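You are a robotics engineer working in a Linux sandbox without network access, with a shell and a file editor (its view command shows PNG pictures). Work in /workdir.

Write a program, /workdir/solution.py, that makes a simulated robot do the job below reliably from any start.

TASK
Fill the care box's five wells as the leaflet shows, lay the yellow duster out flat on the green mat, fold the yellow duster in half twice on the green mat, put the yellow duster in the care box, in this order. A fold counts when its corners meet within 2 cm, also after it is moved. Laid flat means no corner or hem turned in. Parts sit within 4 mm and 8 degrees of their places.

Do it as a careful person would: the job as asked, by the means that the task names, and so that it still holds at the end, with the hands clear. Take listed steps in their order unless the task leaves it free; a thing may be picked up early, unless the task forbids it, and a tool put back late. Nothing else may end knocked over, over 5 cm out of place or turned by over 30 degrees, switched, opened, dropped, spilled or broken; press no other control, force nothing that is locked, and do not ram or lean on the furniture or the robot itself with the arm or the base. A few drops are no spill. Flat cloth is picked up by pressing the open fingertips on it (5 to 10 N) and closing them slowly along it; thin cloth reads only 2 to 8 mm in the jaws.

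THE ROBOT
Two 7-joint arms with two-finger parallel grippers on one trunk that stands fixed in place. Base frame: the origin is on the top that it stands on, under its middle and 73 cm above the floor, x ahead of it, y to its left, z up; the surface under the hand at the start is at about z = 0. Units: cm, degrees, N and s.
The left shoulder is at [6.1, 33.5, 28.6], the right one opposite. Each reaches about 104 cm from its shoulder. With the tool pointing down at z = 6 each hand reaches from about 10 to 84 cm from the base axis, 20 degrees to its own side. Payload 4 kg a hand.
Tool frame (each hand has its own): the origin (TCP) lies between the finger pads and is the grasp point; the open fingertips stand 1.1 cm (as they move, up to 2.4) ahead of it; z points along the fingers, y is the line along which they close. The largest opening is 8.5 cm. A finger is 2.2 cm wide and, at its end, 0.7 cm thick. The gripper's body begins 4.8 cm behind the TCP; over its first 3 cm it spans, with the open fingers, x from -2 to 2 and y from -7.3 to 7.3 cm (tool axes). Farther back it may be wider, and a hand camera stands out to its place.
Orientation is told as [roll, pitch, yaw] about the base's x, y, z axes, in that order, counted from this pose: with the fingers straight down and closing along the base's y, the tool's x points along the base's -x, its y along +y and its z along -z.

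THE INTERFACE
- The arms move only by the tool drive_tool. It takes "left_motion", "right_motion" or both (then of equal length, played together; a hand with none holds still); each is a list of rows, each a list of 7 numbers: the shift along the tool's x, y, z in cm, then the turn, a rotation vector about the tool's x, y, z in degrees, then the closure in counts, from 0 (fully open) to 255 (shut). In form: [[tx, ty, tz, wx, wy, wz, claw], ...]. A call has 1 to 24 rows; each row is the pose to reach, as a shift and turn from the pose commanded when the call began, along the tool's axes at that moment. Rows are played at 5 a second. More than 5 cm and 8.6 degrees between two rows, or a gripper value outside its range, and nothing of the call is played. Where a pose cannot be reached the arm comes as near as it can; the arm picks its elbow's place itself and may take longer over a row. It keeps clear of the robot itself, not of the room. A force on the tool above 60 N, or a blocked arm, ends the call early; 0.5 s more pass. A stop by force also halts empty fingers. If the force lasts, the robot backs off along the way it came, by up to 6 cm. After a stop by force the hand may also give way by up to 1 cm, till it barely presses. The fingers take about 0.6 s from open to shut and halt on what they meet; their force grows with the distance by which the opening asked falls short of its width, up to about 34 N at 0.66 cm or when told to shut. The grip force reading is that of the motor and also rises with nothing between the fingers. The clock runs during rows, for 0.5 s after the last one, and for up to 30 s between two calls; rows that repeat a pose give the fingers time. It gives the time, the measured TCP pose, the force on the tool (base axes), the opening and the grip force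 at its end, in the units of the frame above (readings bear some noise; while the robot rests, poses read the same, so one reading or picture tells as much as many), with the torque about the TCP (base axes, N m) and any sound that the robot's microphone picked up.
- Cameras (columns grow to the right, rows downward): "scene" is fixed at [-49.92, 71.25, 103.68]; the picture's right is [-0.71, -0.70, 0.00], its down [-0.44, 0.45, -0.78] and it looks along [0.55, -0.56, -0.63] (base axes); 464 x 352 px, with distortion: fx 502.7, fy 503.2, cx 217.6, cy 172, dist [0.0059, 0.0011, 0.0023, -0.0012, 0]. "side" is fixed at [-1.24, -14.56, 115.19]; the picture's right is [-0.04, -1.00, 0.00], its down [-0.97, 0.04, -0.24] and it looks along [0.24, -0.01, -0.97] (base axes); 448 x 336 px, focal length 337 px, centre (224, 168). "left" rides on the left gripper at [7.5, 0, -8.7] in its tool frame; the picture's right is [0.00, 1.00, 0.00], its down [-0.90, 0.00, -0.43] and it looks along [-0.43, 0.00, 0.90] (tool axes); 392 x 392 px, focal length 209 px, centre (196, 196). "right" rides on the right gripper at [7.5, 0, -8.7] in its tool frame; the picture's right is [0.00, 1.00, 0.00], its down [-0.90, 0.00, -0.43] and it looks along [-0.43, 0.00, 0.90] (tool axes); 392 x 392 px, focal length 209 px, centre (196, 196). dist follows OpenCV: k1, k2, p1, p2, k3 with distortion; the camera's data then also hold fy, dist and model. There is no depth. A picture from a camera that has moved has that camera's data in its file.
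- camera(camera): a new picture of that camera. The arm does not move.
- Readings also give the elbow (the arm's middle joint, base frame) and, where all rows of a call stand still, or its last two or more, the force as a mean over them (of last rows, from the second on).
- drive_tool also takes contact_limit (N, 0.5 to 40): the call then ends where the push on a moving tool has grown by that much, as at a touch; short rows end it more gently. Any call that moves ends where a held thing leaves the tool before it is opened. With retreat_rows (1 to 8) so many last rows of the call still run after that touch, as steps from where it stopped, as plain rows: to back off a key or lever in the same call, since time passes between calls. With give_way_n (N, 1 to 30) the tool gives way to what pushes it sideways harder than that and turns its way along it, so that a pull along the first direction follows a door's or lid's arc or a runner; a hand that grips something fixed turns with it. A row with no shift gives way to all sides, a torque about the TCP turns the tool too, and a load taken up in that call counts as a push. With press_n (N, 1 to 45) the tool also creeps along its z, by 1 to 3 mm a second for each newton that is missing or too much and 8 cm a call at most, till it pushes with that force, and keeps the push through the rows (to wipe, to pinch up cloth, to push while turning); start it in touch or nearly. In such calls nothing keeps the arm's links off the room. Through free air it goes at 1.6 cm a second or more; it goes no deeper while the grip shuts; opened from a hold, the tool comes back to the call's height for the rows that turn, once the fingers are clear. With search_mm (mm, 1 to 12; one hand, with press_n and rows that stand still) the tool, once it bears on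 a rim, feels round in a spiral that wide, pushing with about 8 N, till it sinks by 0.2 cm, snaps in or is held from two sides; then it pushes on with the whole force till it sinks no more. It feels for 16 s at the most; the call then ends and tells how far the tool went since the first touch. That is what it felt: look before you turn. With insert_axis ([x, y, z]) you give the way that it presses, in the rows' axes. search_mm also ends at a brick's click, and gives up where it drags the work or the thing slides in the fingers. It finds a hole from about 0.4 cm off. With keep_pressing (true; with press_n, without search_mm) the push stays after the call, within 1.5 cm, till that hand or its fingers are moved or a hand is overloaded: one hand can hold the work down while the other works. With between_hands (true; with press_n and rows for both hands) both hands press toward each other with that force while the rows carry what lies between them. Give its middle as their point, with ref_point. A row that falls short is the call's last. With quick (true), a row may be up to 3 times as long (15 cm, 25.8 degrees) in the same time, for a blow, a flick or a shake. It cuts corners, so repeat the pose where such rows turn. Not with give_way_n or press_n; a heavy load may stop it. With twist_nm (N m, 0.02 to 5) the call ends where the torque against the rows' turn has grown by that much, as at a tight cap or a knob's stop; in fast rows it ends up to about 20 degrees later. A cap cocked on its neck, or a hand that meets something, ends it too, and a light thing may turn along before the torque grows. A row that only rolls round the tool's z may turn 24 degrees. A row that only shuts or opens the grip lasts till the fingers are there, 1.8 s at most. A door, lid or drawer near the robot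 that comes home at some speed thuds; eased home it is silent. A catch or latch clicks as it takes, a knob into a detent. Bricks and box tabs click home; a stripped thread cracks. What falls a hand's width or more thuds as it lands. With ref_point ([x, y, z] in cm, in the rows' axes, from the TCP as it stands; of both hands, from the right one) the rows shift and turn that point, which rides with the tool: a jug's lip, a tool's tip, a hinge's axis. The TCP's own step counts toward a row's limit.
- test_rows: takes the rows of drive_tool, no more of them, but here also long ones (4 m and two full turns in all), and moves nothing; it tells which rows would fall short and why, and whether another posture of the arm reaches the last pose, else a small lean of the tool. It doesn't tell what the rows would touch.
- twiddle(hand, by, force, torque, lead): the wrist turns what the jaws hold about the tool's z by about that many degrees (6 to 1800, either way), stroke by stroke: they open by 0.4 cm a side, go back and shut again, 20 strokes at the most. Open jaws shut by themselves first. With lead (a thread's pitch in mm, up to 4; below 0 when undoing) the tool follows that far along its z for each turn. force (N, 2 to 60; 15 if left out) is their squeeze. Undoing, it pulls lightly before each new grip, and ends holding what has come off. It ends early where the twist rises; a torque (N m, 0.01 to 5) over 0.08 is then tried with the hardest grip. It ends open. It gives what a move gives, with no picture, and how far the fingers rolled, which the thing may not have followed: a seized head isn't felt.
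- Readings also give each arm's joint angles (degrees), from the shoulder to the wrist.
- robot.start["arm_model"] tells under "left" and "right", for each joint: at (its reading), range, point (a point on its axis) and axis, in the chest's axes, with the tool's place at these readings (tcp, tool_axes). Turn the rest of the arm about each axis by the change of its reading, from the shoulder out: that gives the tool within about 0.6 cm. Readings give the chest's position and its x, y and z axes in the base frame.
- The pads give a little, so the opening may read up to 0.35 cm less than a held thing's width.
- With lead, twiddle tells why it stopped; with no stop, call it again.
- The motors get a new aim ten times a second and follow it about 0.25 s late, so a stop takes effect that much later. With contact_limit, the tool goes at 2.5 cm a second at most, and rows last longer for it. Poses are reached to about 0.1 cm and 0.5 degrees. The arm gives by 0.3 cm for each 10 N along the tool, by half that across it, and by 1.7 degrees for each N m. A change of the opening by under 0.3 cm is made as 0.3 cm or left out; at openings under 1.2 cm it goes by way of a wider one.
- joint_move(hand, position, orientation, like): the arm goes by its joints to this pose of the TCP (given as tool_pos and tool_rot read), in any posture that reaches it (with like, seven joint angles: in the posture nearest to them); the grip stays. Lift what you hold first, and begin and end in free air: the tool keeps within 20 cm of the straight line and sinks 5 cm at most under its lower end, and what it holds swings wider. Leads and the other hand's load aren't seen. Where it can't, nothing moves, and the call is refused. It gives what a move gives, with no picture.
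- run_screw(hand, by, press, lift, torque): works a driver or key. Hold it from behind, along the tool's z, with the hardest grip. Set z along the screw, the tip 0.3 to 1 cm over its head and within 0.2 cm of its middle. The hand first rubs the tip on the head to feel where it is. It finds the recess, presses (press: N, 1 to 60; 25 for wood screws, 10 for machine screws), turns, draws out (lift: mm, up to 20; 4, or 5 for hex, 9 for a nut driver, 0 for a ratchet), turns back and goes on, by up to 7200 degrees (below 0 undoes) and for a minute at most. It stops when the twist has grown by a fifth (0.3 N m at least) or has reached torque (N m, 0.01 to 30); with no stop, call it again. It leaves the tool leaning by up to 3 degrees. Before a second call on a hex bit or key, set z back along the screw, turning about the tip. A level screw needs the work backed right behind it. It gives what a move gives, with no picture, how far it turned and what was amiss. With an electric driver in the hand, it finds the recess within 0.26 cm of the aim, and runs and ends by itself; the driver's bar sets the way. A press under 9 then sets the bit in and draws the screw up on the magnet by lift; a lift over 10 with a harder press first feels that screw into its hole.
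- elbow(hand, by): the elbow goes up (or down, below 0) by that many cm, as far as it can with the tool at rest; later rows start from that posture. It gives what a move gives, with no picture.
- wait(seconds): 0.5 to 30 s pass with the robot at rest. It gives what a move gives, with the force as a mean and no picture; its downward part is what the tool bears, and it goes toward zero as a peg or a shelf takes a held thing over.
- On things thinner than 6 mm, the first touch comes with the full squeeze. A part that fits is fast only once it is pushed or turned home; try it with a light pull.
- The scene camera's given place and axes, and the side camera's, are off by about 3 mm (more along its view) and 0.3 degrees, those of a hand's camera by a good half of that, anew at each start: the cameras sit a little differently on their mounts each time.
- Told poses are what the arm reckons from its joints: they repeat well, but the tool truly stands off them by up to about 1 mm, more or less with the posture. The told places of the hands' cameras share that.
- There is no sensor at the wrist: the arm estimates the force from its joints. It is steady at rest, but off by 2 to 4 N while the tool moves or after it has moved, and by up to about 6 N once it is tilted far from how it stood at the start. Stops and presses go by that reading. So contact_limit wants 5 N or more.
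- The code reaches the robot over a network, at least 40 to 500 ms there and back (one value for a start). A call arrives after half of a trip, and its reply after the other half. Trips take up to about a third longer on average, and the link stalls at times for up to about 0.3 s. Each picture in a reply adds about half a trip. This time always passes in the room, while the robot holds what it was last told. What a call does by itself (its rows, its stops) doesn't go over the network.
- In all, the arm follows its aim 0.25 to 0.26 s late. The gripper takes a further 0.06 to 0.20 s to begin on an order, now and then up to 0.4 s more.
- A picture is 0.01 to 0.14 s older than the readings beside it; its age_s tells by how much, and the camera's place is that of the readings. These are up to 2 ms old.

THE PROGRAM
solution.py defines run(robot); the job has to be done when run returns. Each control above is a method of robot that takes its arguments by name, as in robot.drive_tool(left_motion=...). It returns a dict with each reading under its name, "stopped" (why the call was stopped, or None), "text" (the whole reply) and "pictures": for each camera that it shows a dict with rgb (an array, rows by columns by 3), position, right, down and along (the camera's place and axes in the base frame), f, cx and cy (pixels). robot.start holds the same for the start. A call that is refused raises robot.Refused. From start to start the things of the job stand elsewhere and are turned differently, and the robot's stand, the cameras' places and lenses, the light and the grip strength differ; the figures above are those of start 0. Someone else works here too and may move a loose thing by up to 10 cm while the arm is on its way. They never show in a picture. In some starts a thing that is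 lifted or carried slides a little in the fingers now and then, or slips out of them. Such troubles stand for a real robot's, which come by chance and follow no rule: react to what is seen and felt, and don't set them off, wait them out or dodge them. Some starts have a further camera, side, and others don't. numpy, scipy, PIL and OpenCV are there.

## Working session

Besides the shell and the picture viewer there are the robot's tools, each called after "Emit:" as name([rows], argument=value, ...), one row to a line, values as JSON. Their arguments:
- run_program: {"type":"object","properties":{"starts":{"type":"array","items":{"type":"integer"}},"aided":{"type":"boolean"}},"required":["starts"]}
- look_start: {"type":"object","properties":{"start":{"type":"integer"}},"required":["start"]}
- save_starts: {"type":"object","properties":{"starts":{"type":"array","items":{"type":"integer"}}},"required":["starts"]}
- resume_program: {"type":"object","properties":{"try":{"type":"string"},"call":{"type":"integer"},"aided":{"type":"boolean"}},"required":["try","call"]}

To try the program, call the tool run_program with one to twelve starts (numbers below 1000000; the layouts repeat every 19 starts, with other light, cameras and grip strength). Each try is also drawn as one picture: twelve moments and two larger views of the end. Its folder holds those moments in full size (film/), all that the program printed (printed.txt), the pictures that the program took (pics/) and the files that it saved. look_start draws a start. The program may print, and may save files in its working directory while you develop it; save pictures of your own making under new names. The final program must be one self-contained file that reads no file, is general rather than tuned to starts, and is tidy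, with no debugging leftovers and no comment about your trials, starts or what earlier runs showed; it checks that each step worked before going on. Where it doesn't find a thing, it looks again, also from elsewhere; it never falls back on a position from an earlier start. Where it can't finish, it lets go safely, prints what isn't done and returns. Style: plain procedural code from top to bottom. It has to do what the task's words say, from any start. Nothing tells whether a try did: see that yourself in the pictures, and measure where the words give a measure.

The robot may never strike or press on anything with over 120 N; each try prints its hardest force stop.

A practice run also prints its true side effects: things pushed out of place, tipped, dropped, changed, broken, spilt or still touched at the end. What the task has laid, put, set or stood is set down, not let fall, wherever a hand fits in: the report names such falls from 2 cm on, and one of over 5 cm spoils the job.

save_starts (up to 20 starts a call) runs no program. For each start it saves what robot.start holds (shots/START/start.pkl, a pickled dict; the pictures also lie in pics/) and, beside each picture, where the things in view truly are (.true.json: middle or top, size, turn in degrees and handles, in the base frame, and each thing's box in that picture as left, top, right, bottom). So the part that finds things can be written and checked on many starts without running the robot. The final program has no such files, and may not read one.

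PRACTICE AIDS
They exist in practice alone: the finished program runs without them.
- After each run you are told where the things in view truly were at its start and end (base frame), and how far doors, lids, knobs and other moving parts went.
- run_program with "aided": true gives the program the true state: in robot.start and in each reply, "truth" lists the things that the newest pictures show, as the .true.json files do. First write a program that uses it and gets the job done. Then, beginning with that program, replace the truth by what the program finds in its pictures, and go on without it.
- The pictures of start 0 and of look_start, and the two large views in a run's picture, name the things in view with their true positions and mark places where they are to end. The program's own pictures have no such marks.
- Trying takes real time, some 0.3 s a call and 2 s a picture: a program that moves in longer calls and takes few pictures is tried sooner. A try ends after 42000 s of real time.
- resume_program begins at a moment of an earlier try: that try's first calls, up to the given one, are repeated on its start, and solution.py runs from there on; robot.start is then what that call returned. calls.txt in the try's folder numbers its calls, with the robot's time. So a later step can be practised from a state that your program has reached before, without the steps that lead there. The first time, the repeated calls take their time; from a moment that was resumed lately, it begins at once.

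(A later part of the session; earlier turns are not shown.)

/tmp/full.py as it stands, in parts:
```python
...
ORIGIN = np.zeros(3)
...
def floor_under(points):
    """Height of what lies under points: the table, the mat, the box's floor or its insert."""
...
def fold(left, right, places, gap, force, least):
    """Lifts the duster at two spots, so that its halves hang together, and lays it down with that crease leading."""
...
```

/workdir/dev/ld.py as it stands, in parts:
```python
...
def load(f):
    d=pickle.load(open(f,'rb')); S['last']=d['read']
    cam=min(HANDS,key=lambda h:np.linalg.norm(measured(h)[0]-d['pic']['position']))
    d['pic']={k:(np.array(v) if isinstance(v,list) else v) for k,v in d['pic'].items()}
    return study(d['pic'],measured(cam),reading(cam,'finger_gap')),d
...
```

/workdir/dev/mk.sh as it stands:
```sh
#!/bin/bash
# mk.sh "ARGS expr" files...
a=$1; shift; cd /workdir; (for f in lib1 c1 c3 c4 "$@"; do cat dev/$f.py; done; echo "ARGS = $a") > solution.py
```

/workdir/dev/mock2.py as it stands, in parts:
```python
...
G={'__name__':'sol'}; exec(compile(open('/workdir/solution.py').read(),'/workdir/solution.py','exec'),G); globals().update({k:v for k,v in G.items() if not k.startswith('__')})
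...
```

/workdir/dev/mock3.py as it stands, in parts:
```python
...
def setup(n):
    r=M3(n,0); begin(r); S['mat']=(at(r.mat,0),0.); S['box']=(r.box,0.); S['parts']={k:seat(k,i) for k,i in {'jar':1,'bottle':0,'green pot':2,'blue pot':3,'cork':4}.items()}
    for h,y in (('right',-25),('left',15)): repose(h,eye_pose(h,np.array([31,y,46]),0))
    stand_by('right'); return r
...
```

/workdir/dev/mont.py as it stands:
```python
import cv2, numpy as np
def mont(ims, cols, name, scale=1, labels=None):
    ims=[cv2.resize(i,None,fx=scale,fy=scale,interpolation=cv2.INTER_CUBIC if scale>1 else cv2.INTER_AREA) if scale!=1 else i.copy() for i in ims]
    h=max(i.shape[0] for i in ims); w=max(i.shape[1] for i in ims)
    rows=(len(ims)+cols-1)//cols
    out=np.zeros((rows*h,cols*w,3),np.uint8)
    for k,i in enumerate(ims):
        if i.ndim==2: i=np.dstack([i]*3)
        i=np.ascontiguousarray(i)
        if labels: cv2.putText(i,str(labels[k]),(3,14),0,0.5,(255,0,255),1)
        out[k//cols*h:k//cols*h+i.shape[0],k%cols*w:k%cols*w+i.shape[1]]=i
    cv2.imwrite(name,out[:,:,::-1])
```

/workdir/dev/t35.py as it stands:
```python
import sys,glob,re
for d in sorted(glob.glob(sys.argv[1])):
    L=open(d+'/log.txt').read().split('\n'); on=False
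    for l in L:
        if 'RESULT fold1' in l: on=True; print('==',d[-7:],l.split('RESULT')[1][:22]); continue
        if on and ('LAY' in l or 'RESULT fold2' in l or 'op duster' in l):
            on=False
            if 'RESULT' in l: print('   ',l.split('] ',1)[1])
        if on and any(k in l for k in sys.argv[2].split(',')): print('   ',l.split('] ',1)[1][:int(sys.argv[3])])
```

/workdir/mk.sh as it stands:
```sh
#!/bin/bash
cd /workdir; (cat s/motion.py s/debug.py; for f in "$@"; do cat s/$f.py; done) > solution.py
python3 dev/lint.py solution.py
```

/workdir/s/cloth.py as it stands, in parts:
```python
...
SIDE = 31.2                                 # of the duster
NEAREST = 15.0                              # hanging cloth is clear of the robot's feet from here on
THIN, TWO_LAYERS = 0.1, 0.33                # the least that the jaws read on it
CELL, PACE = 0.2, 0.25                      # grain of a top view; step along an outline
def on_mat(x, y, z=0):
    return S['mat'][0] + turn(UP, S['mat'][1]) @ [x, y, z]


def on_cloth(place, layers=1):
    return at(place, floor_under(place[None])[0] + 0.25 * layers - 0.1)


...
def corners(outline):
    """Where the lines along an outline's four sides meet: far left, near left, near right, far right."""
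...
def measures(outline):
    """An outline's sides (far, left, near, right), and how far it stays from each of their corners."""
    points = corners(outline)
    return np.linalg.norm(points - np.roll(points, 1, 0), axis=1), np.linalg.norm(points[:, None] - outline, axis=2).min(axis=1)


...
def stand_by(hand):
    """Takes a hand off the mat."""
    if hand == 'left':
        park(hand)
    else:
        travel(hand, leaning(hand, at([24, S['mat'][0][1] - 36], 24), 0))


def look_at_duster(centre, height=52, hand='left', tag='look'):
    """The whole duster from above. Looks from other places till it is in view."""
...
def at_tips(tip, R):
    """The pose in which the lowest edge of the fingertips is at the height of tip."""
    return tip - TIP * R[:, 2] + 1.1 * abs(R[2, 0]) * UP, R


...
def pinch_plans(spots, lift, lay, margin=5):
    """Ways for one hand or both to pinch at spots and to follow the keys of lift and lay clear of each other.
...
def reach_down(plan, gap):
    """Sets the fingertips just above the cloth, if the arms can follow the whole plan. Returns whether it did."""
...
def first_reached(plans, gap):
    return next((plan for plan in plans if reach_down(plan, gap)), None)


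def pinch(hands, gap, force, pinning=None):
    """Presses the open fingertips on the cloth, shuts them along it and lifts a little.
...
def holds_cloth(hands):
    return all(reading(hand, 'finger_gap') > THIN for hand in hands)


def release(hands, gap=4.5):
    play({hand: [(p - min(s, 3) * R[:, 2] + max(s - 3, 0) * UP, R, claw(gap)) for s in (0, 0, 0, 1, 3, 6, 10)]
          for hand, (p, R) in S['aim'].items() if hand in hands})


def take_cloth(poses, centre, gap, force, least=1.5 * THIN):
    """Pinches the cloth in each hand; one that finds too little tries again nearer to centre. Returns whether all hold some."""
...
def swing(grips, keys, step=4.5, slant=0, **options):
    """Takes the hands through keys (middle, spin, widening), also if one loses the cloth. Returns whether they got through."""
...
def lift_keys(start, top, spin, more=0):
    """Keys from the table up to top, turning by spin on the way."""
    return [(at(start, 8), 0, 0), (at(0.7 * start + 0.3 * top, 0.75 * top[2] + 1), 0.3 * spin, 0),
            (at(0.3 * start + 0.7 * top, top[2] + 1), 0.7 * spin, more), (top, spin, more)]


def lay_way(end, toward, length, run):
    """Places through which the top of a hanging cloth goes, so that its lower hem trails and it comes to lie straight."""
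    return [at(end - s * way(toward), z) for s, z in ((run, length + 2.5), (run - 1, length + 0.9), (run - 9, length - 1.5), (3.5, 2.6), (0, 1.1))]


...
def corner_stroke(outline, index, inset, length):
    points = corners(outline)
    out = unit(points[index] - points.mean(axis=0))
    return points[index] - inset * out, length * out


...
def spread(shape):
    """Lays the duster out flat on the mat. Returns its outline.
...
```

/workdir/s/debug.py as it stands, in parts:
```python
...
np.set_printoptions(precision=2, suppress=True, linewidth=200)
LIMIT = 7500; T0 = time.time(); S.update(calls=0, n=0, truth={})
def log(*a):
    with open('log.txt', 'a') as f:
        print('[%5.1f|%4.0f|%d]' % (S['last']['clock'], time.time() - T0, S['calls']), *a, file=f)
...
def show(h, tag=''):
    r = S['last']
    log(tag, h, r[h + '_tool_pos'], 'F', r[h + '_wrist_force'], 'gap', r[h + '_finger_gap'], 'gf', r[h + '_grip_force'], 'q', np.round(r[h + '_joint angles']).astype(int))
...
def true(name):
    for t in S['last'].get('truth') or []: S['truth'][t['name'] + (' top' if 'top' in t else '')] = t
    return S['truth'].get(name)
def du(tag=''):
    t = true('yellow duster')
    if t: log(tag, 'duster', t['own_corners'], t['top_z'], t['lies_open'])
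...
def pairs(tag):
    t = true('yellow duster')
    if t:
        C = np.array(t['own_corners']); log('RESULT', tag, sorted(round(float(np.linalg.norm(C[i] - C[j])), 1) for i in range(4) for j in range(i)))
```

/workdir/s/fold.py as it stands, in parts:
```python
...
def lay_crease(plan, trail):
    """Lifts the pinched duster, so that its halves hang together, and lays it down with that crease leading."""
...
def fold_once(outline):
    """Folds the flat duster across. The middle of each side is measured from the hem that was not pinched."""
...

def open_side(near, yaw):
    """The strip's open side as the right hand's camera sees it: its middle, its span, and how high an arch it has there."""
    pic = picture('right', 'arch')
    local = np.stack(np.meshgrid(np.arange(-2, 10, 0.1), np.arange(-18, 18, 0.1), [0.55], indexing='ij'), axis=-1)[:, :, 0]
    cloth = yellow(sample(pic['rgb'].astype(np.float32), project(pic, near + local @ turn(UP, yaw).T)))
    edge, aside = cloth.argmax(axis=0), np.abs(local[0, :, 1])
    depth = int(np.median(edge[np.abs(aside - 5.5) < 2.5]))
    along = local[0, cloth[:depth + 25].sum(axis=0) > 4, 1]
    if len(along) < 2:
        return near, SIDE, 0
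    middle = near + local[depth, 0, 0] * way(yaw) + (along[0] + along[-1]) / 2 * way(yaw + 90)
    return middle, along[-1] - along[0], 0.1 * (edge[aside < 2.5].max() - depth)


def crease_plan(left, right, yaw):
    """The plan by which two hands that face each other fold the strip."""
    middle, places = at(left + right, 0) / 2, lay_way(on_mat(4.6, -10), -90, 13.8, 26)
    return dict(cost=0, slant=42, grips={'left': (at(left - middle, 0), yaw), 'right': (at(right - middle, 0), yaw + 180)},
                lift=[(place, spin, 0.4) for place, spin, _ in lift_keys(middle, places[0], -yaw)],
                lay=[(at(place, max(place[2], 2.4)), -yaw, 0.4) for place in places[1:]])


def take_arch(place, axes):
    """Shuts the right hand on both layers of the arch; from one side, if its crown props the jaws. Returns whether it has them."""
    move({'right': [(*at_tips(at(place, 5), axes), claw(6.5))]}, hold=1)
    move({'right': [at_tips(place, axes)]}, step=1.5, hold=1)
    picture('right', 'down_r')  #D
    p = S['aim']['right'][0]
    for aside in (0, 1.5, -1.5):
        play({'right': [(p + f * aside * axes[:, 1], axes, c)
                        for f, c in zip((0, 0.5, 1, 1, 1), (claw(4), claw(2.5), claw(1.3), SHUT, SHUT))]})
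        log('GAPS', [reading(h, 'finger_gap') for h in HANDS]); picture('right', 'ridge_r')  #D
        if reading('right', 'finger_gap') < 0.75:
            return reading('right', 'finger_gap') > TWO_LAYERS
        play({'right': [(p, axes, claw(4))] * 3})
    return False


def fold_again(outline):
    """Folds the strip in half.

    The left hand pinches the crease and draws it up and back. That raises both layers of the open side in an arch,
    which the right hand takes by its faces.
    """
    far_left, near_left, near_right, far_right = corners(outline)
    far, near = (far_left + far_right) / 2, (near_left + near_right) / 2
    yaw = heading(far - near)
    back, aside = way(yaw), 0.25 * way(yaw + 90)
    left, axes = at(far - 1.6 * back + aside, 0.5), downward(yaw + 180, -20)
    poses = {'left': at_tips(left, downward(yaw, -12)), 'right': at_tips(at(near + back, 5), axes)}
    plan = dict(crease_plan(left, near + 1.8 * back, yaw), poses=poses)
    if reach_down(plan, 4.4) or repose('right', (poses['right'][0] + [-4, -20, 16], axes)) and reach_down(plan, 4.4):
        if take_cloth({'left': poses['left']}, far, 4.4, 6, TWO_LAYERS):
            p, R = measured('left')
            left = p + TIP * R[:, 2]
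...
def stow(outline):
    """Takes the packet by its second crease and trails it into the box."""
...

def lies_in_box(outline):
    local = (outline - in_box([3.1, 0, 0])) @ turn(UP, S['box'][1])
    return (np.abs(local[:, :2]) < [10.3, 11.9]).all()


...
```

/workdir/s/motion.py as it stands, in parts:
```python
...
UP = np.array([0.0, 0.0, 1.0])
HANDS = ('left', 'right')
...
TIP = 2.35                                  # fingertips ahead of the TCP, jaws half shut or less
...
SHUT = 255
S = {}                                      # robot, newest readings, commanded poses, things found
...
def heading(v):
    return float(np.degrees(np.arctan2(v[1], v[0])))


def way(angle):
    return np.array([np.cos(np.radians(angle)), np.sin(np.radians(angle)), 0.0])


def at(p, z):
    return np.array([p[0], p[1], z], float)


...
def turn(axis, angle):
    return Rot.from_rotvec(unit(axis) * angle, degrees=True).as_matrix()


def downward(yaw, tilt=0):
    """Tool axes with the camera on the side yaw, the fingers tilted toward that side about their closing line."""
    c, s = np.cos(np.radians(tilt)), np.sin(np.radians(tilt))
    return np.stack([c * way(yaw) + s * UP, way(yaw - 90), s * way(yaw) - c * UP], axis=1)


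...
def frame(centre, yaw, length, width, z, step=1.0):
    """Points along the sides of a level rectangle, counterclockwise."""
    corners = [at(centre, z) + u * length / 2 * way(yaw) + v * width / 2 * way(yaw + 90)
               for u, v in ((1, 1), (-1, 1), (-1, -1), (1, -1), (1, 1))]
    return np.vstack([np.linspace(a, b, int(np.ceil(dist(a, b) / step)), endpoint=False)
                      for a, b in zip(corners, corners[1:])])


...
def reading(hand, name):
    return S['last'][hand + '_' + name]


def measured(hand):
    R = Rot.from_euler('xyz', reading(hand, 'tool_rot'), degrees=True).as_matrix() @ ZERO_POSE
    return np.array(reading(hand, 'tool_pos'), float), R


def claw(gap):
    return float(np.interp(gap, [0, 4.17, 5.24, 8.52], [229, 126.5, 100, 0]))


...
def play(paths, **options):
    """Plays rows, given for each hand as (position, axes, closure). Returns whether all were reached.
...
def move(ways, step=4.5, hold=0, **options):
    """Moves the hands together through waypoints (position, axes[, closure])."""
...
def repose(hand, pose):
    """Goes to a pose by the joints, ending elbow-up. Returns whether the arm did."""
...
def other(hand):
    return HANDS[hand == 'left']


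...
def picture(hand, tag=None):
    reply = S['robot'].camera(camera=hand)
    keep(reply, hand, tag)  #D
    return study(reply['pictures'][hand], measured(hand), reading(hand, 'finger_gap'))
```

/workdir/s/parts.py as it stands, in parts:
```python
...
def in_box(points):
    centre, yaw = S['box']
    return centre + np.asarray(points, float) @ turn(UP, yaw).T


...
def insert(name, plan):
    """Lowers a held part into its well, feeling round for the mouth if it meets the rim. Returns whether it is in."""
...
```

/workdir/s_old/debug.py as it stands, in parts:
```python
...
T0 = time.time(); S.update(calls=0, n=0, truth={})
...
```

```bash
cd /workdir && cat > dev/t39.py <<'E'
import sys,glob,pickle,cv2; sys.path.insert(0,'dev')
from mont import mont
fs=[]
for spec in sys.argv[2].split('+'):
    n,r=spec.split(':'); a,b=map(int,r.split('-'))
    for k in range(a,b+1): fs+=glob.glob('runs/%s_start%s/p%02d_*.pkl'%(sys.argv[1],n,k))
x0,y0,x1,y1=map(int,sys.argv[5].split(','))
mont([cv2.resize(pickle.load(open(f,'rb'))['pic']['rgb'][y0:y1,x0:x1].copy(),None,fx=float(sys.argv[4]),fy=float(sys.argv[4]),interpolation=cv2.INTER_CUBIC) for f in fs],int(sys.argv[3]),'v/a.png',1,labels=[f.split('start')[1].split('/')[0]+' '+f.split('/')[-1][:-4] for f in fs])
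E
python3 dev/t39.py 045 62:28-32+65:44-48+68:30-34+60:44-47+64:34-34 5 1.2 71,90,321,300; grep -n "RESULT stow" -B3 runs/045_start65/log.txt | cut -c1-200
```

```text
152-[562.1|4242|290] carried duster [[36.9, -5.1, 1.5], [37.4, -5.2, 1.3], [36.4, -6.3, 1.1], [37.6, -6.5, 1.6]] 4.1 0.23
153-[567.1|4270|294] stow duster [[36.9, -5.1, 1.4], [37.4, -5.2, 1.2], [36.4, -6.3, 1.1], [37.5, -6.3, 1.6]] 2.9 0.26
154-[567.1|4270|294] area 258 sides, cuts [15.2 16.3 17.2 15.5] [0.1 0.6 0.7 0.1]
155:[567.1|4270|294] RESULT stow [0.5, 1.2, 1.2, 1.3, 1.4, 1.5]
```

View /workdir/v/a.png

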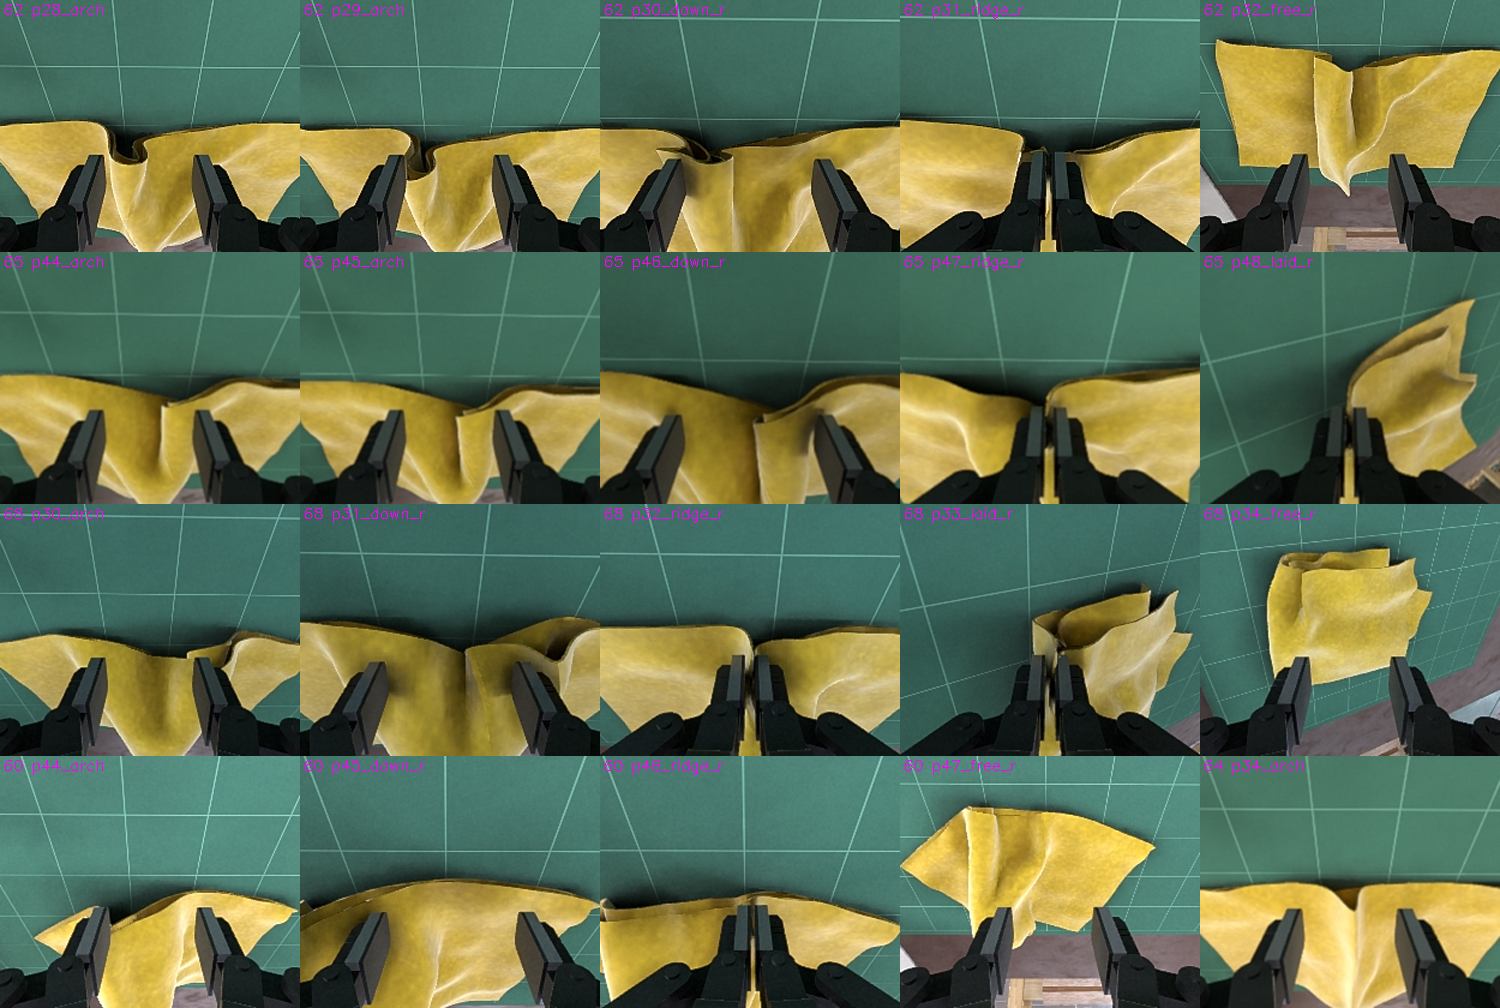

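```bash
cd /workdir && cat dev/t24.py | head -20; for t in fold2 stow; do python3 dev/t24.py $t 'runs/04[1-5]*' | sort -k3 | cut -c1-150; done 2>&1 | head -70
```

```text
import sys,glob,re,numpy as np
rows=[]
for g in sys.argv[2:]:
 for d in glob.glob(g):
    try: L=open(d+'/log.txt').read()
    except: continue
    L=re.sub(r'\n(?!\[\s*\d+\.\d\|)',' ',L).split('\n')
    for i,l in enumerate(L):
        m=re.match(r'\[\s*([\d.]+)\|\s*(\d+)\|(\d+)\] (%s) duster (\[\[.*\]\]) ([\d.]+) (\S+)'%sys.argv[1],l)
        if m:
            C=np.array(eval(m.group(5)))
            a=re.search(r'area (\d+) sides, cuts (\[.*?\]) (\[.*?\])',L[i+1])
            ds=sorted((round(float(np.linalg.norm(C[i]-C[j])),1),i,j) for i in range(4) for j in range(i))
            if sys.argv[1]=='fold1':
                pr=sorted(ds[:2],key=lambda p:-C[p[1]][1]); e=[]
                for _,i,j in pr:
                    t,b=(i,j) if C[i][2]>C[j][2] else (j,i); e.append((C[t]-C[b]).round(1).tolist())
                rows.append((ds[1][0],d[5:],e,m.group(6),a.groups()))
            else: rows.append((ds[-1][0],d[5:],m.group(6),a.groups()))
for r in sorted(rows): print(*r)
1.3 042_start10 1.6 ('262', '[16.6 16.2 16.2 16.1]', '[0.6 0.6 0.5 0.3]')
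1.7 045_start66 1.8 ('250', '[16.  15.6 15.9 15.6]', '[0.4 0.4 0.2 0.1]')
2.3 045_start59 1.9 ('259', '[16.2 16.4 16.4 15.6]', '[1.2 0.2 0.7 0.1]')
2.1 044_start41 1.9 ('261', '[16.1 16.5 16.7 15.6]', '[1.  0.3 0.7 0.1]')
5.2 045_start57 1.9 ('261', '[16.4 16.2 16.3 15.8]', '[0.5 0.6 0.3 0.2]')
2.1 045_start67 2.0 ('254', '[15.9 15.8 16.5 15.7]', '[0.3 0.3 0.4 0. ]')
1.9 045_start58 2.0 ('261', '[16.1 15.9 16.6 15.9]', '[0.4 0.2 0.4 0. ]')
2.1 045_start68 2.1 ('250', '[15.7 15.7 16.5 15.3]', '[0.4 0.6 0.3 0. ]')
2.1 044_start44 2.1 ('257', '[16.3 15.8 16.1 16.1]', '[0.2 0.7 0.1 0.5]')
1.7 045_start65 2.1 ('265', '[16.4 16.4 16.7 15.7]', '[0.6 0.5 0.3 0.2]')
4.3 045_start61 2.3 ('255', '[16.1 16.  16.  15.5]', '[0.3 0.2 0.1 0.1]')
1.5 044_start39 2.3 ('271', '[16.5 16.7 16.8 16.1]', '[0.9 1.  0.6 0.3]')
2.0 044_start48 2.4 ('261', '[16.2 16.2 16.5 15.8]', '[0.2 0.5 0.2 0.2]')
4.6 045_start61 2.5 ('264', '[16.5 18.3 16.2 14.9]', '[2.2 1.2 0.2 0.3]')
1.7 041_start10 2.6 ('261', '[16.4 15.8 16.4 16.1]', '[0.3 0.6 0.4 0.2]')
3.0 045_start59 2.7 ('257', '[16.1 16.2 16.5 15.3]', '[1.3 0.4 0.2 0.1]')
1.8 045_start64 2.7 ('269', '[16.7 16.4 16.8 15.8]', '[0.4 0.8 0.3 0.3]')
2.7 045_start60 2.9 ('247', '[16.  15.  16.1 15.8]', '[0.5 0.6 0.4 0.1]')
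3.4 044_start45 3.1 ('267', '[16.4 16.3 17.2 15.8]', '[1.  1.2 0.2 0.5]')
14.5 044_start47 3.2 ('331', '[23.1 26.3 14.4 16.5]', '[7.7 0.1 0.2 0.8]')
2.8 045_start63 3.3 ('258', '[16.3 15.7 16.5 15.8]', '[0.3 1.  0.2 0.3]')
10.2 045_start68 3.3 ('260', '[18.9 14.8 17.7 15.8]', '[2.  2.5 0.8 1. ]')
11.1 044_start40 3.5 ('304', '[21.3 21.6 16.  14.7]', '[4.6 1.6 0.1 0.5]')
12.8 044_start38 3.7 ('306', '[16.5 18.1 20.1 19.8]', '[1.4 3.5 4.4 0.5]')
10.9 045_start65 4.1 ('275', '[18.1 21.6 15.  14.9]', '[2.1 3.  0.1 1.2]')
27.6 045_start64 4.2 ('413', '[25.8 15.6 27.3 15.7]', '[0.1 0.7 0.8 0.1]')
23.3 045_start62 5.3 ('382', '[25.7 15.4 23.3 16. ]', '[0.6 0.2 0.2 1.1]')
24.9 045_start60 7.3 ('290', '[23.9 17.7 16.4 16.5]', '[1.6 1.  0.1 5.3]')
1.3 044_start44 2.3 ('257', '[16.1 15.9 16.2 15.9]', '[0.1 0.6 0.3 0.3]')
0.9 045_start66 2.4 ('254', '[15.9 16.2 16.1 15.5]', '[0.5 0.4 0.2 0.1]')
1.4 045_start67 2.4 ('255', '[16.  15.9 16.3 15.6]', '[0.2 0.4 0.3 0.2]')
0.7 045_start57 2.4 ('262', '[16.1 16.5 16.5 15.7]', '[0.4 0.6 0.3 0. ]')
1.1 042_start10 2.4 ('262', '[16.3 16.4 16.3 15.8]', '[0.4 0.7 0.3 0. ]')
0.8 044_start39 2.4 ('266', '[16.3 16.8 16.6 15.9]', '[0.7 0.7 0.5 0.1]')
1.0 045_start68 2.5 ('253', '[15.7 16.1 16.3 15.4]', '[0.6 0.6 0.4 0.1]')
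1.2 045_start61 2.5 ('256', '[15.8 16.2 16.3 15.6]', '[0.3 0.4 0.4 0.1]')
1.3 044_start48 2.5 ('259', '[16.3 16.1 16.3 15.6]', '[0.4 0.1 0.3 0.1]')
1.3 044_start41 2.5 ('261', '[16.2 16.4 16.2 15.8]', '[0.4 0.5 0.4 0.1]')
1.0 045_start64 2.5 ('267', '[16.2 16.5 16.7 15.8]', '[0.2 0.4 0.4 0. ]')
1.6 041_start10 2.6 ('261', '[16.3 16.5 16.1 15.8]', '[0.3 0.8 0.1 0.3]')
1.4 045_start58 2.6 ('263', '[16.3 16.  16.3 16.1]', '[0.2 0.4 0.2 0.3]')
1.5 045_start65 2.9 ('258', '[15.2 16.3 17.2 15.5]', '[0.1 0.6 0.7 0.1]')
2.3 045_start63 2.9 ('258', '[16.2 16.2 16.3 15.6]', '[0.2 0.5 0.1 0.3]')
5.4 044_start45 3.1 ('277', '[16.  18.  17.9 15.6]', '[0.7 2.3 0.5 0.2]')
```

```bash
cd /workdir && python3 dev/t35.py 'runs/045_*' GRIPS,ARCH 70 | grep -v RESULT | paste -sd' ' | sed 's/== /\n/g' | sed 's/  */ /g; s/cost 0 spin//; s/00000000[0-9]*//g' | cut -c1-170; cat s/x3.py; sed -n 1,60p s/x9.py
```

```text
start57 fold1 [0.4, 0.6, 31.5 GRIPS [50.53 5.96 0.73] [37.33 5.63 5.38]  -0 (0, -12) ARCH [38.93 5.99 0. ] 26.3 1.3 
start58 fold1 [0.2, 1.3, 31.0 GRIPS [50.39 10.89 0.73] [37.22 10.62 5.38]  -0 (0, -12) ARCH [38.92 10.63 0. ] 26.6 4.5 
start59 fold1 [0.6, 0.7, 30.8 GRIPS [50.52 21.01 0.73] [37.51 20.81 5.38]  0 (0, -12) ( ARCH [39.72 21.45 0. ] 26.1 4.5 
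start59 fold1 [0.9, 1.0, 30.9 GRIPS [50.22 21.08 0.73] [37.43 20.77 5.38]  -0 (0, -12) ARCH [39.33 21.08 0. ] 26. 1.8 
start60 fold1 [0.6, 0.8, 31.3 GRIPS [50.29 20.58 0.73] [37.44 20.11 5.38]  -1 (1, -12) ARCH [38.93 20.44 0. ] 26.2 5.0 
start60 fold1 [0.4, 0.5, 31.3 GRIPS [50.31 20.35 0.73] [37.47 20. 5.38]  -0 (0, -12) ARCH [41.14 23.53 0. ] 17.4 3.5 
start61 fold1 [0.9, 1.2, 30.6 GRIPS [50.67 30.83 0.73] [37.63 30.3 5.38]  -1 (1, -12) ARCH [39.72 30.64 0. ] 27.2 2.2 ARCH [40.52 30.66 0. ] 25.8 2.7 
start61 fold1 [0.5, 0.6, 31.2 GRIPS [50.49 30.83 0.73] [37.61 30.26 5.38]  -1 (1, -12) ARCH [39.01 30.3 0. ] 25.8 5.0 
start62 fold1 [0.6, 1.1, 31.1 GRIPS [50.33 30.7 0.73] [37.24 30.33 5.38]  -1 (1, -12) ARCH [39.03 30.79 0. ] 27.1 4.3 ARCH [39.83 30.7 0. ] 25.5 5.5 
start63 fold1 [1.1, 2.0, 30.3 GRIPS [50.12 10.74 0.73] [37.18 10.42 5.38]  -0 (0, -12) ARCH [38.68 10.62 0. ] 26.4 3.3 
start64 fold1 [1.6, 4.5, 29.5 GRIPS [37.91 22.39 0.35] [38.86 -4.04 0.35] cost 7 spin -2 (90, 0) ( 
start64 fold1 [1.3, 5.9, 30.3 GRIPS [39.31 23.42 0.35] [38.8 -3.02 0.35] cost 7 spin 1 (90, 0) (9 
start64 fold1 [0.7, 0.8, 31.2 GRIPS [50.47 11. 0.73] [37.44 10.64 5.38]  -0 (0, -12) ARCH [38.95 10.36 0. ] 29.6 0.7 ARCH [39.95 10.32 0. ] 28.7 0.8 ARCH [40.95 10.37 0. 
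start64 fold1 [0.5, 0.7, 31.4 GRIPS [50.51 10.67 0.73] [37.55 10.4 5.38]  -0 (0, -12) ARCH [38.75 10.35 0. ] 26.5 4.2 
start65 fold1 [0.7, 0.8, 31.5 GRIPS [50.49 20.98 0.73] [37.35 20.49 5.38]  -1 (1, -12) ARCH [39.64 21.13 0. ] 27.4 4.8 ARCH [40.44 21.25 0. ] 26. 3.7 
start65 fold1 [0.7, 0.9, 31.0 GRIPS [50.66 20.87 0.73] [37.51 20.42 5.38]  -1 (1, -12) ARCH [39.91 20.51 0. ] 28.1 2.5 ARCH [40.61 20.52 0. ] 26.5 2.7 
start66 fold1 [0.3, 0.5, 31.5 GRIPS [48.24 27.41 0.73] [35.07 27.03 5.38]  -1 (1, -12) ARCH [36.86 27.8 0. ] 26.5 3.7 
start67 fold1 [0.5, 1.0, 31.1 GRIPS [50.35 30.97 0.73] [37.28 30.5 5.38]  -1 (1, -12) ARCH [38.68 30.67 0. ] 25.7 5.4 
start68 fold1 [0.9, 1.0, 30.8 GRIPS [48.51 27.29 0.73] [35.41 26.85 5.38]  -1 (1, -12) ARCH [38.61 26.9 0. ] 26.6 2.4 
start68 fold1 [0.8, 3.9, 29.6 GRIPS [36.1 40.29 0.35] [37.11 13.19 0.35] cost 5 spin -2 (96, 0) ( 
start68 fold1 [0.9, 3.3, 29.7 GRIPS [48.39 27.35 0.73] [35.57 26.93 5.38]  -1 (1, -12) ARCH [37.97 26.91 0. ] 24.5 4.3


def fill_wells():
    first_look()
    for hand, y in (('right', -25), ('left', 15)):
        pose = eye_pose(hand, np.array([31, y, 46]), 0)
        if not repose(hand, pose):
            park(other(hand))
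            repose(hand, pose)


def put_duster_away():
    shape = look_at_duster(on_mat(-8, 33), 46, tag='heap')
    n = int(round(S['robot'].start['right_tool_pos'][0] * 100)) // 4
    while True:
        outline = spread(shape)
        log('RESULT flat')
        n += 1; V['shift'] = (0, 0.25, 0.5)[n % 3]; log('VAR', V['shift'])
        shape = fold_once(outline)
        pairs('fold1')
        if not is_folded(shape['outline'], SIDE / 2, SIDE):
            continue
        shape = fold_again(shape['outline'])
        pairs('fold2')
        if is_folded(shape['outline'], SIDE / 2, SIDE / 2):
            shape = stow(shape['outline'])
            pairs('stow')
        if time.time() - T0 > LIMIT - 1500: return
```

```bash
cd /workdir && python3 - <<'E'
s=open('s/fold.py').read()
a=s.index("def open_side"); b=s.index("def lies_in_box")
new='''def crease_plan(left, right, yaw):
    """The plan by which two hands that face each other fold the strip."""
    middle, places = at(left + right, 0) / 2, lay_way(on_mat(4.6, -1), -90, 12.8, 21)
    return dict(cost=0, slant=42, grips={'left': (at(left - middle, 0), yaw), 'right': (at(right - middle, 0), yaw + 180)},
                lift=[(place, spin, 0.4) for place, spin, _ in lift_keys(middle, places[0], -yaw)],
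                lay=[(at(place, max(place[2], 2.4)), -yaw, 0.4) for place in places[1:]])


def take_arch():
    """Shuts the right hand on both layers of the arch; from one side, if its crown props the jaws. Returns whether it has them."""
    p, R = S['aim']['right']
    for aside in (0, 1.5, -1.5):
        play({'right': [(p + f * aside * R[:, 1], R, c)
                        for f, c in zip((0, 0.5, 1, 1, 1), (claw(4), claw(2.5), claw(1.3), SHUT, SHUT))]})
        log('GAPS', [reading(h, 'finger_gap') for h in HANDS]); picture('right', 'ridge_r')  #D
        if reading('right', 'finger_gap') < 0.75:
            return reading('right', 'finger_gap') > TWO_LAYERS
        play({'right': [(p, R, claw(4))] * 3})
    return False


def fold_again(outline):
    """Folds the strip in half.

    The left hand pinches the crease and draws it up and back. That raises both layers of the open side in an arch
    between the open fingers of the right hand, which takes it by its faces.
    """
    far_left, near_left, near_right, far_right = corners(outline)
    far, near = (far_left + far_right) / 2, (near_left + near_right) / 2
    yaw = heading(far - near)
    back, aside = way(yaw), 0.4 * way(yaw + 90)
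    left, right, axes = at(far - V['inset'] * back + aside, 0.5), at(near + 1.8 * back + aside, 1.2), downward(yaw + 180, -20)
    poses = {'left': at_tips(left, downward(yaw, V['tilt'])), 'right': at_tips(right, axes)}
    plan = dict(crease_plan(left, right, yaw), poses=poses)
    if reach_down(plan, 4.4) or repose('right', (poses['right'][0] + [-4, -20, 20], axes)) and reach_down(plan, 4.4):
        move({'right': [(*poses['right'], claw(6.5))]}, hold=1)
        picture('left', 'down_l')  #D
        if take_cloth({'left': poses['left']}, far if V['inset'] > 1.2 else near, 4.4, 6, TWO_LAYERS):
            picture('left', 'ridge_l'); picture('right', 'down_r')  #D
            p, R = measured('left')
            left, right = p + TIP * R[:, 2], right + 2.7 * back
            move({'left': [at_tips(at(left + draw * back, 5), downward(yaw, -17)) for draw in (0, 2.2)],
                  'right': [at_tips(right + draw * back, axes) for draw in (-2, 0)]}, step=1.5, hold=1)
            du('arch'); picture('right', 'arch')  #D
            if take_arch() and holds_cloth(HANDS):
                lay_crease(crease_plan(left + 2.2 * back, right, yaw), 90)
                log('GAPS', [reading(h, 'finger_gap') for h in HANDS]); picture('right', 'laid_r')  #D
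        release(HANDS, 4)
    return look_at_duster(on_mat(4.6, 4, 0.7), 30, 'right', tag='fold2')


def is_folded(outline, depth, width, allowance):
    """Whether an outline is that of layers that lie on each other."""
    sides, cuts = measures(outline)
    return np.abs(sides - [width, depth, width, depth] - 0.5).max() < 0.9 + allowance and cuts.max() < 1.05 + allowance


def trail(outline, places, tag):
    """Takes the packet by the middle of its second crease and trails it through places, which also squares its layers."""
    _, _, near_right, far_right = corners(outline)
    yaw = heading(far_right - near_right)
    place = on_cloth((far_right + near_right) / 2 + 0.85 * way(yaw + 90), 3)
    plan = dict(cost=0, poses={'right': at_tips(place, turn(way(yaw), 7) @ downward(yaw))}, grips={'right': (ORIGIN, yaw)},
                lift=[(at(place, 6), 0, 0)], lay=[(p, S['box'][1] - yaw, 0) for p in places])
    if reach_down(plan, 3.1):
        pinch(['right'], 3.1, 8, {'right': way(yaw + 90)})
        du('taken'); picture('right', 'ridge_s')  #D
        if reading('right', 'finger_gap') > TWO_LAYERS:
            swing(plan['grips'], plan['lift'] + plan['lay'], step=2.5)
            du('carried'); picture('right', 'carried')  #D
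        release(['right'], 5)
    return look_at_duster(at(places[-1] + 6 * way(90), floor_under(places[-1][None])[0] + 0.55), 32, 'right', tag=tag)


'''
s=s[:a]+new+s[b:]
s=s.replace("shape = stow(shape['outline'])","shape = trail(shape['outline'], [in_box([3.1, y, z]) for y, z in ((10, 8), (0, 7), (-4, 4), (-6, 2.4))], 'stow')")
open('s/fold.py','w').write(s)
s=open('s/cloth.py').read()
s=s.replace("THIN, TWO_LAYERS = 0.1, 0.33 ","THIN, TWO_LAYERS = 0.1, 0.34 ")
open('s/cloth.py','w').write(s)
open('s/x10.py','w').write('''

V = dict(inset=1.6, tilt=-12)
WAYS = dict(A=((-10, 8), (-14.5, 6), (-17.5, 2.4)), C=((-5, 11.5), (-12, 10), (-17.5, 2.4)),
            B=((-12, 14), (0, 17.5), (14, 17.5), (13, 15), (5, 12.5), (-11.5, 4), (-15, 2.4)))


def iron(outline):
    C = np.array(true('yellow duster')['own_corners']); k = C[:, 2].argmax()
    if C[k, 2] < 0.9:
        return False
    index = int(np.linalg.norm(corners(outline) - C[k], axis=1).argmin()); hand = HANDS[index // 2]
    place, shift = corner_stroke(outline, index, 5.5, 2.2)
    keys = [(at(place, 16), 0, 0)]
    stand_by(other(hand))
    if not first_reached(pinch_plans({hand: (on_cloth(place), heading(shift), 2, shift)}, keys, keys), 1.3):
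        return False
    du('iron0')
    play({hand: [(S['aim'][hand][0] + f * shift, S['aim'][hand][1], claw(1.3 + f * 4.4)) for f in [0, 0, *np.linspace(0, 0.5, 5), 0.5]]}, press_n=4)
    picture(hand, 'iron')
    play({hand: [(S['aim'][hand][0] + (f - 0.5) * shift, S['aim'][hand][1], claw(1.3 + f * 4.4)) for f in [0.5] * 4 + [*np.linspace(0.5, 0.9, 8)] + [0.9] * 4]}, press_n=25)
    show(hand, 'ironed'); picture(hand, 'iron')
    play({hand: [(measured(hand)[0] + z * UP, S['aim'][hand][1], S['claw'][hand]) for z in (1, 3, 6, 10)]})
    log('IRON', k, C[k], true('yellow duster')['own_corners'][k])
    return True


def put_duster_away():
    shape = look_at_duster(on_mat(-8, 33), 46, tag='heap')
    S.update(held=[], trail=90)
    n = int(round(S['robot'].start['left_tool_pos'][0] * 100))
    for attempt in range(9):
        outline = spread(shape)
        if time.time() - T0 < LIMIT - 600 and iron(outline):
            shape = look_at_duster(on_mat(0, 0), tag='ironed')
            sides, cuts = measures(shape['outline'])
            outline = shape['outline'] if sides.min() > 30 and cuts.max() < 1 else spread(shape)
        log('RESULT flat')
        n += 1; V.update((dict(inset=1.6, tilt=-12), dict(inset=0.9, tilt=-6))[n % 2]); first = 'ACAB'[n // 2 % 4]; log('VAR', V, first)
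        shape = fold_once(outline)
        pairs('fold1')
        if not is_folded(shape['outline'], SIDE / 2, SIDE, 0.1):
            continue
        shape = fold_again(shape['outline'])
        pairs('fold2')
        for name in (first + 'B')[:1 + (first != 'B')]:
            if is_folded(shape['outline'], SIDE / 2, SIDE / 2, 1.5):
                shape = trail(shape['outline'], [on_mat(4.6, y, z) for y, z in WAYS[name][name == first == 'B':]], 'trail' + name)
                pairs('trail' + name)
        if is_folded(shape['outline'], SIDE / 2, SIDE / 2, 1.5):
            shape = trail(shape['outline'], [in_box([3.1, y, z]) for y, z in ((10, 8), (0, 7), (-4, 4), (-6, 2.4))], 'stow')
            pairs('stow')
        if time.time() - T0 > LIMIT - 1500:
            return
''')
E
sed -i 's/LIMIT = 7500/LIMIT = 4000/' s/debug.py; ./mk.sh vision places models parts cloth fold main x10
cat > dev/mock4.py <<'E'
# folds and stow on ideal outlines
exec(open('/workdir/dev/mock3.py').read().split("if __name__=='__main__':\n    os.makedirs('/tmp/m3'")[0])
os.makedirs('/tmp/m3',exist_ok=True); os.chdir('/tmp/m3'); os.system('rm -f log.txt')
seen=set(); G['TWO_LAYERS']=0.15
for n in range(19):
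    r=setup(n)
    if tuple(S['mat'][0]) in seen: continue
    seen.add(tuple(S['mat'][0])); log('====',n,S['mat'][0]); print('====',S['mat'][0]); S.update(trail=0)
    V.update(inset=.9,tilt=-6)
    r.cloth=frame(on_mat(4.6,-3),0,15.6,31.2,.4,.25); o=fold_once(frame(on_mat(0,0),4,31,31,0,.25))['outline']
    r.cloth=frame(on_mat(4.6,4.5),0,15.6,15.6,.4,.25); o=fold_again(o)['outline']
    r.cloth=frame(on_mat(4.6,-11),0,15.6,15.6,.4,.25)
    for k in 'CB': o=trail(o,[on_mat(4.6,y,z) for y,z in WAYS[k]],'t')['outline']
    r.cloth=frame(in_box([3.1,0,0]),0,15.6,15.6,1.4,.25); trail(o,[in_box([3.1, y, z]) for y, z in ((10, 8), (0, 7), (-4, 4), (-6, 2.4))],'s')
E
timeout 500 python3 dev/mock4.py 2>&1 | awk '/ROOM/{printf "%.1f@%.0f ",$2,$3;next}{print}' | cut -c1-400; grep -c "LOOK AGAIN" /tmp/m3/log.txt; grep -v duster /tmp/m3/log.txt | sed -n 1,22p | cut -c1-140
```

```text
==== [39.5  8.5  0. ]
==== [39.5 13.5  0. ]
==== [39.5 23.5  0. ]
==== [39.5 33.5  0. ]
0.4@71 1.4@83 1.4@85 1.2@92 reach right [44.  32.6  5.9] t 119.1000000000009
reach right [44.  32.6  5.9] t 119.3000000000009
==== [34.5 28.5  0. ]
0.2@70 1.0@72 1.2@74 1.2@77 0.4@90 0.3@107 ==== [34.5 18.5  0. ]
==== [39.5 18.5  0. ]
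1
[ 18.5|   0|6] ==== 0 [39.5  8.5  0. ]
[ 18.5|   1|6] GRIPS [38.46 21.96  0.35] [40.34 -4.97  0.35] cost 8 spin -4 (94, 0) (94, 0)
[ 36.5|   1|11] pinched [0.2, 0.2] [0.2, 0.2] gap 4.6 F 10
[ 57.0|   1|19] area 486 sides, cuts [31.2 15.6 31.2 15.6] [0.3 0.2 0.3 0.3]
[ 57.0|   1|19] GRIPS [51.    5.9   0.61] [38.1   5.9   1.58] cost 0 spin -0 (0, -6) (-180, -20)
[ 79.0|   1|27] pinched [0.2] [0.2] gap 4.4 F 6
[ 84.3|   1|32] GAPS [0.2, 0.2]
[ 94.4|   1|35] GAPS [0.2, 0.2]
[107.4|   1|42] area 237 sides, cuts [15.4 15.4 15.4 15.4] [0.3 0.3 0.3 0.3]
[107.4|   1|42] GRIPS [44.    6.15  0.85] cost 0 spin 0 (0, 0)
[116.3|   1|47] pinched [0.2] [0.2] gap 3.1 F 8
[123.8|   1|54] area 234 sides, cuts [15.4 15.2 15.4 15.2] [0.2 0.3 0.2 0.3]
[123.8|   1|54] GRIPS [44.1  -9.35  0.85] cost 0 spin 0 (0, 0)
[132.7|   1|59] pinched [0.2] [0.2] gap 3.1 F 8
[144.7|   2|67] area 235 sides, cuts [15.3 15.4 15.3 15.4] [0.2 0.2 0.2 0.2]
[144.7|   2|67] GRIPS [44.   -9.25  0.85] cost 0 spin 0 (0, 0)
[153.8|   2|72] pinched [0.2] [0.2] gap 3.1 F 8
[161.5|   2|79] area 255 sides, cuts [16. 16. 16. 16.] [0.4 0.3 0.3 0.4]
[ 18.5|   2|85] ==== 1 [39.5 13.5  0. ]
[ 18.5|   2|85] GRIPS [38.46 26.96  0.35] [40.34  0.03  0.35] cost 7 spin -4 (94, 0) (94, 0)
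[ 36.5|   2|90] pinched [0.2, 0.2] [0.2, 0.2] gap 4.6 F 10
[ 57.0|   2|98] area 486 sides, cuts [31.2 15.6 31.2 15.6] [0.3 0.2 0.3 0.3]
```

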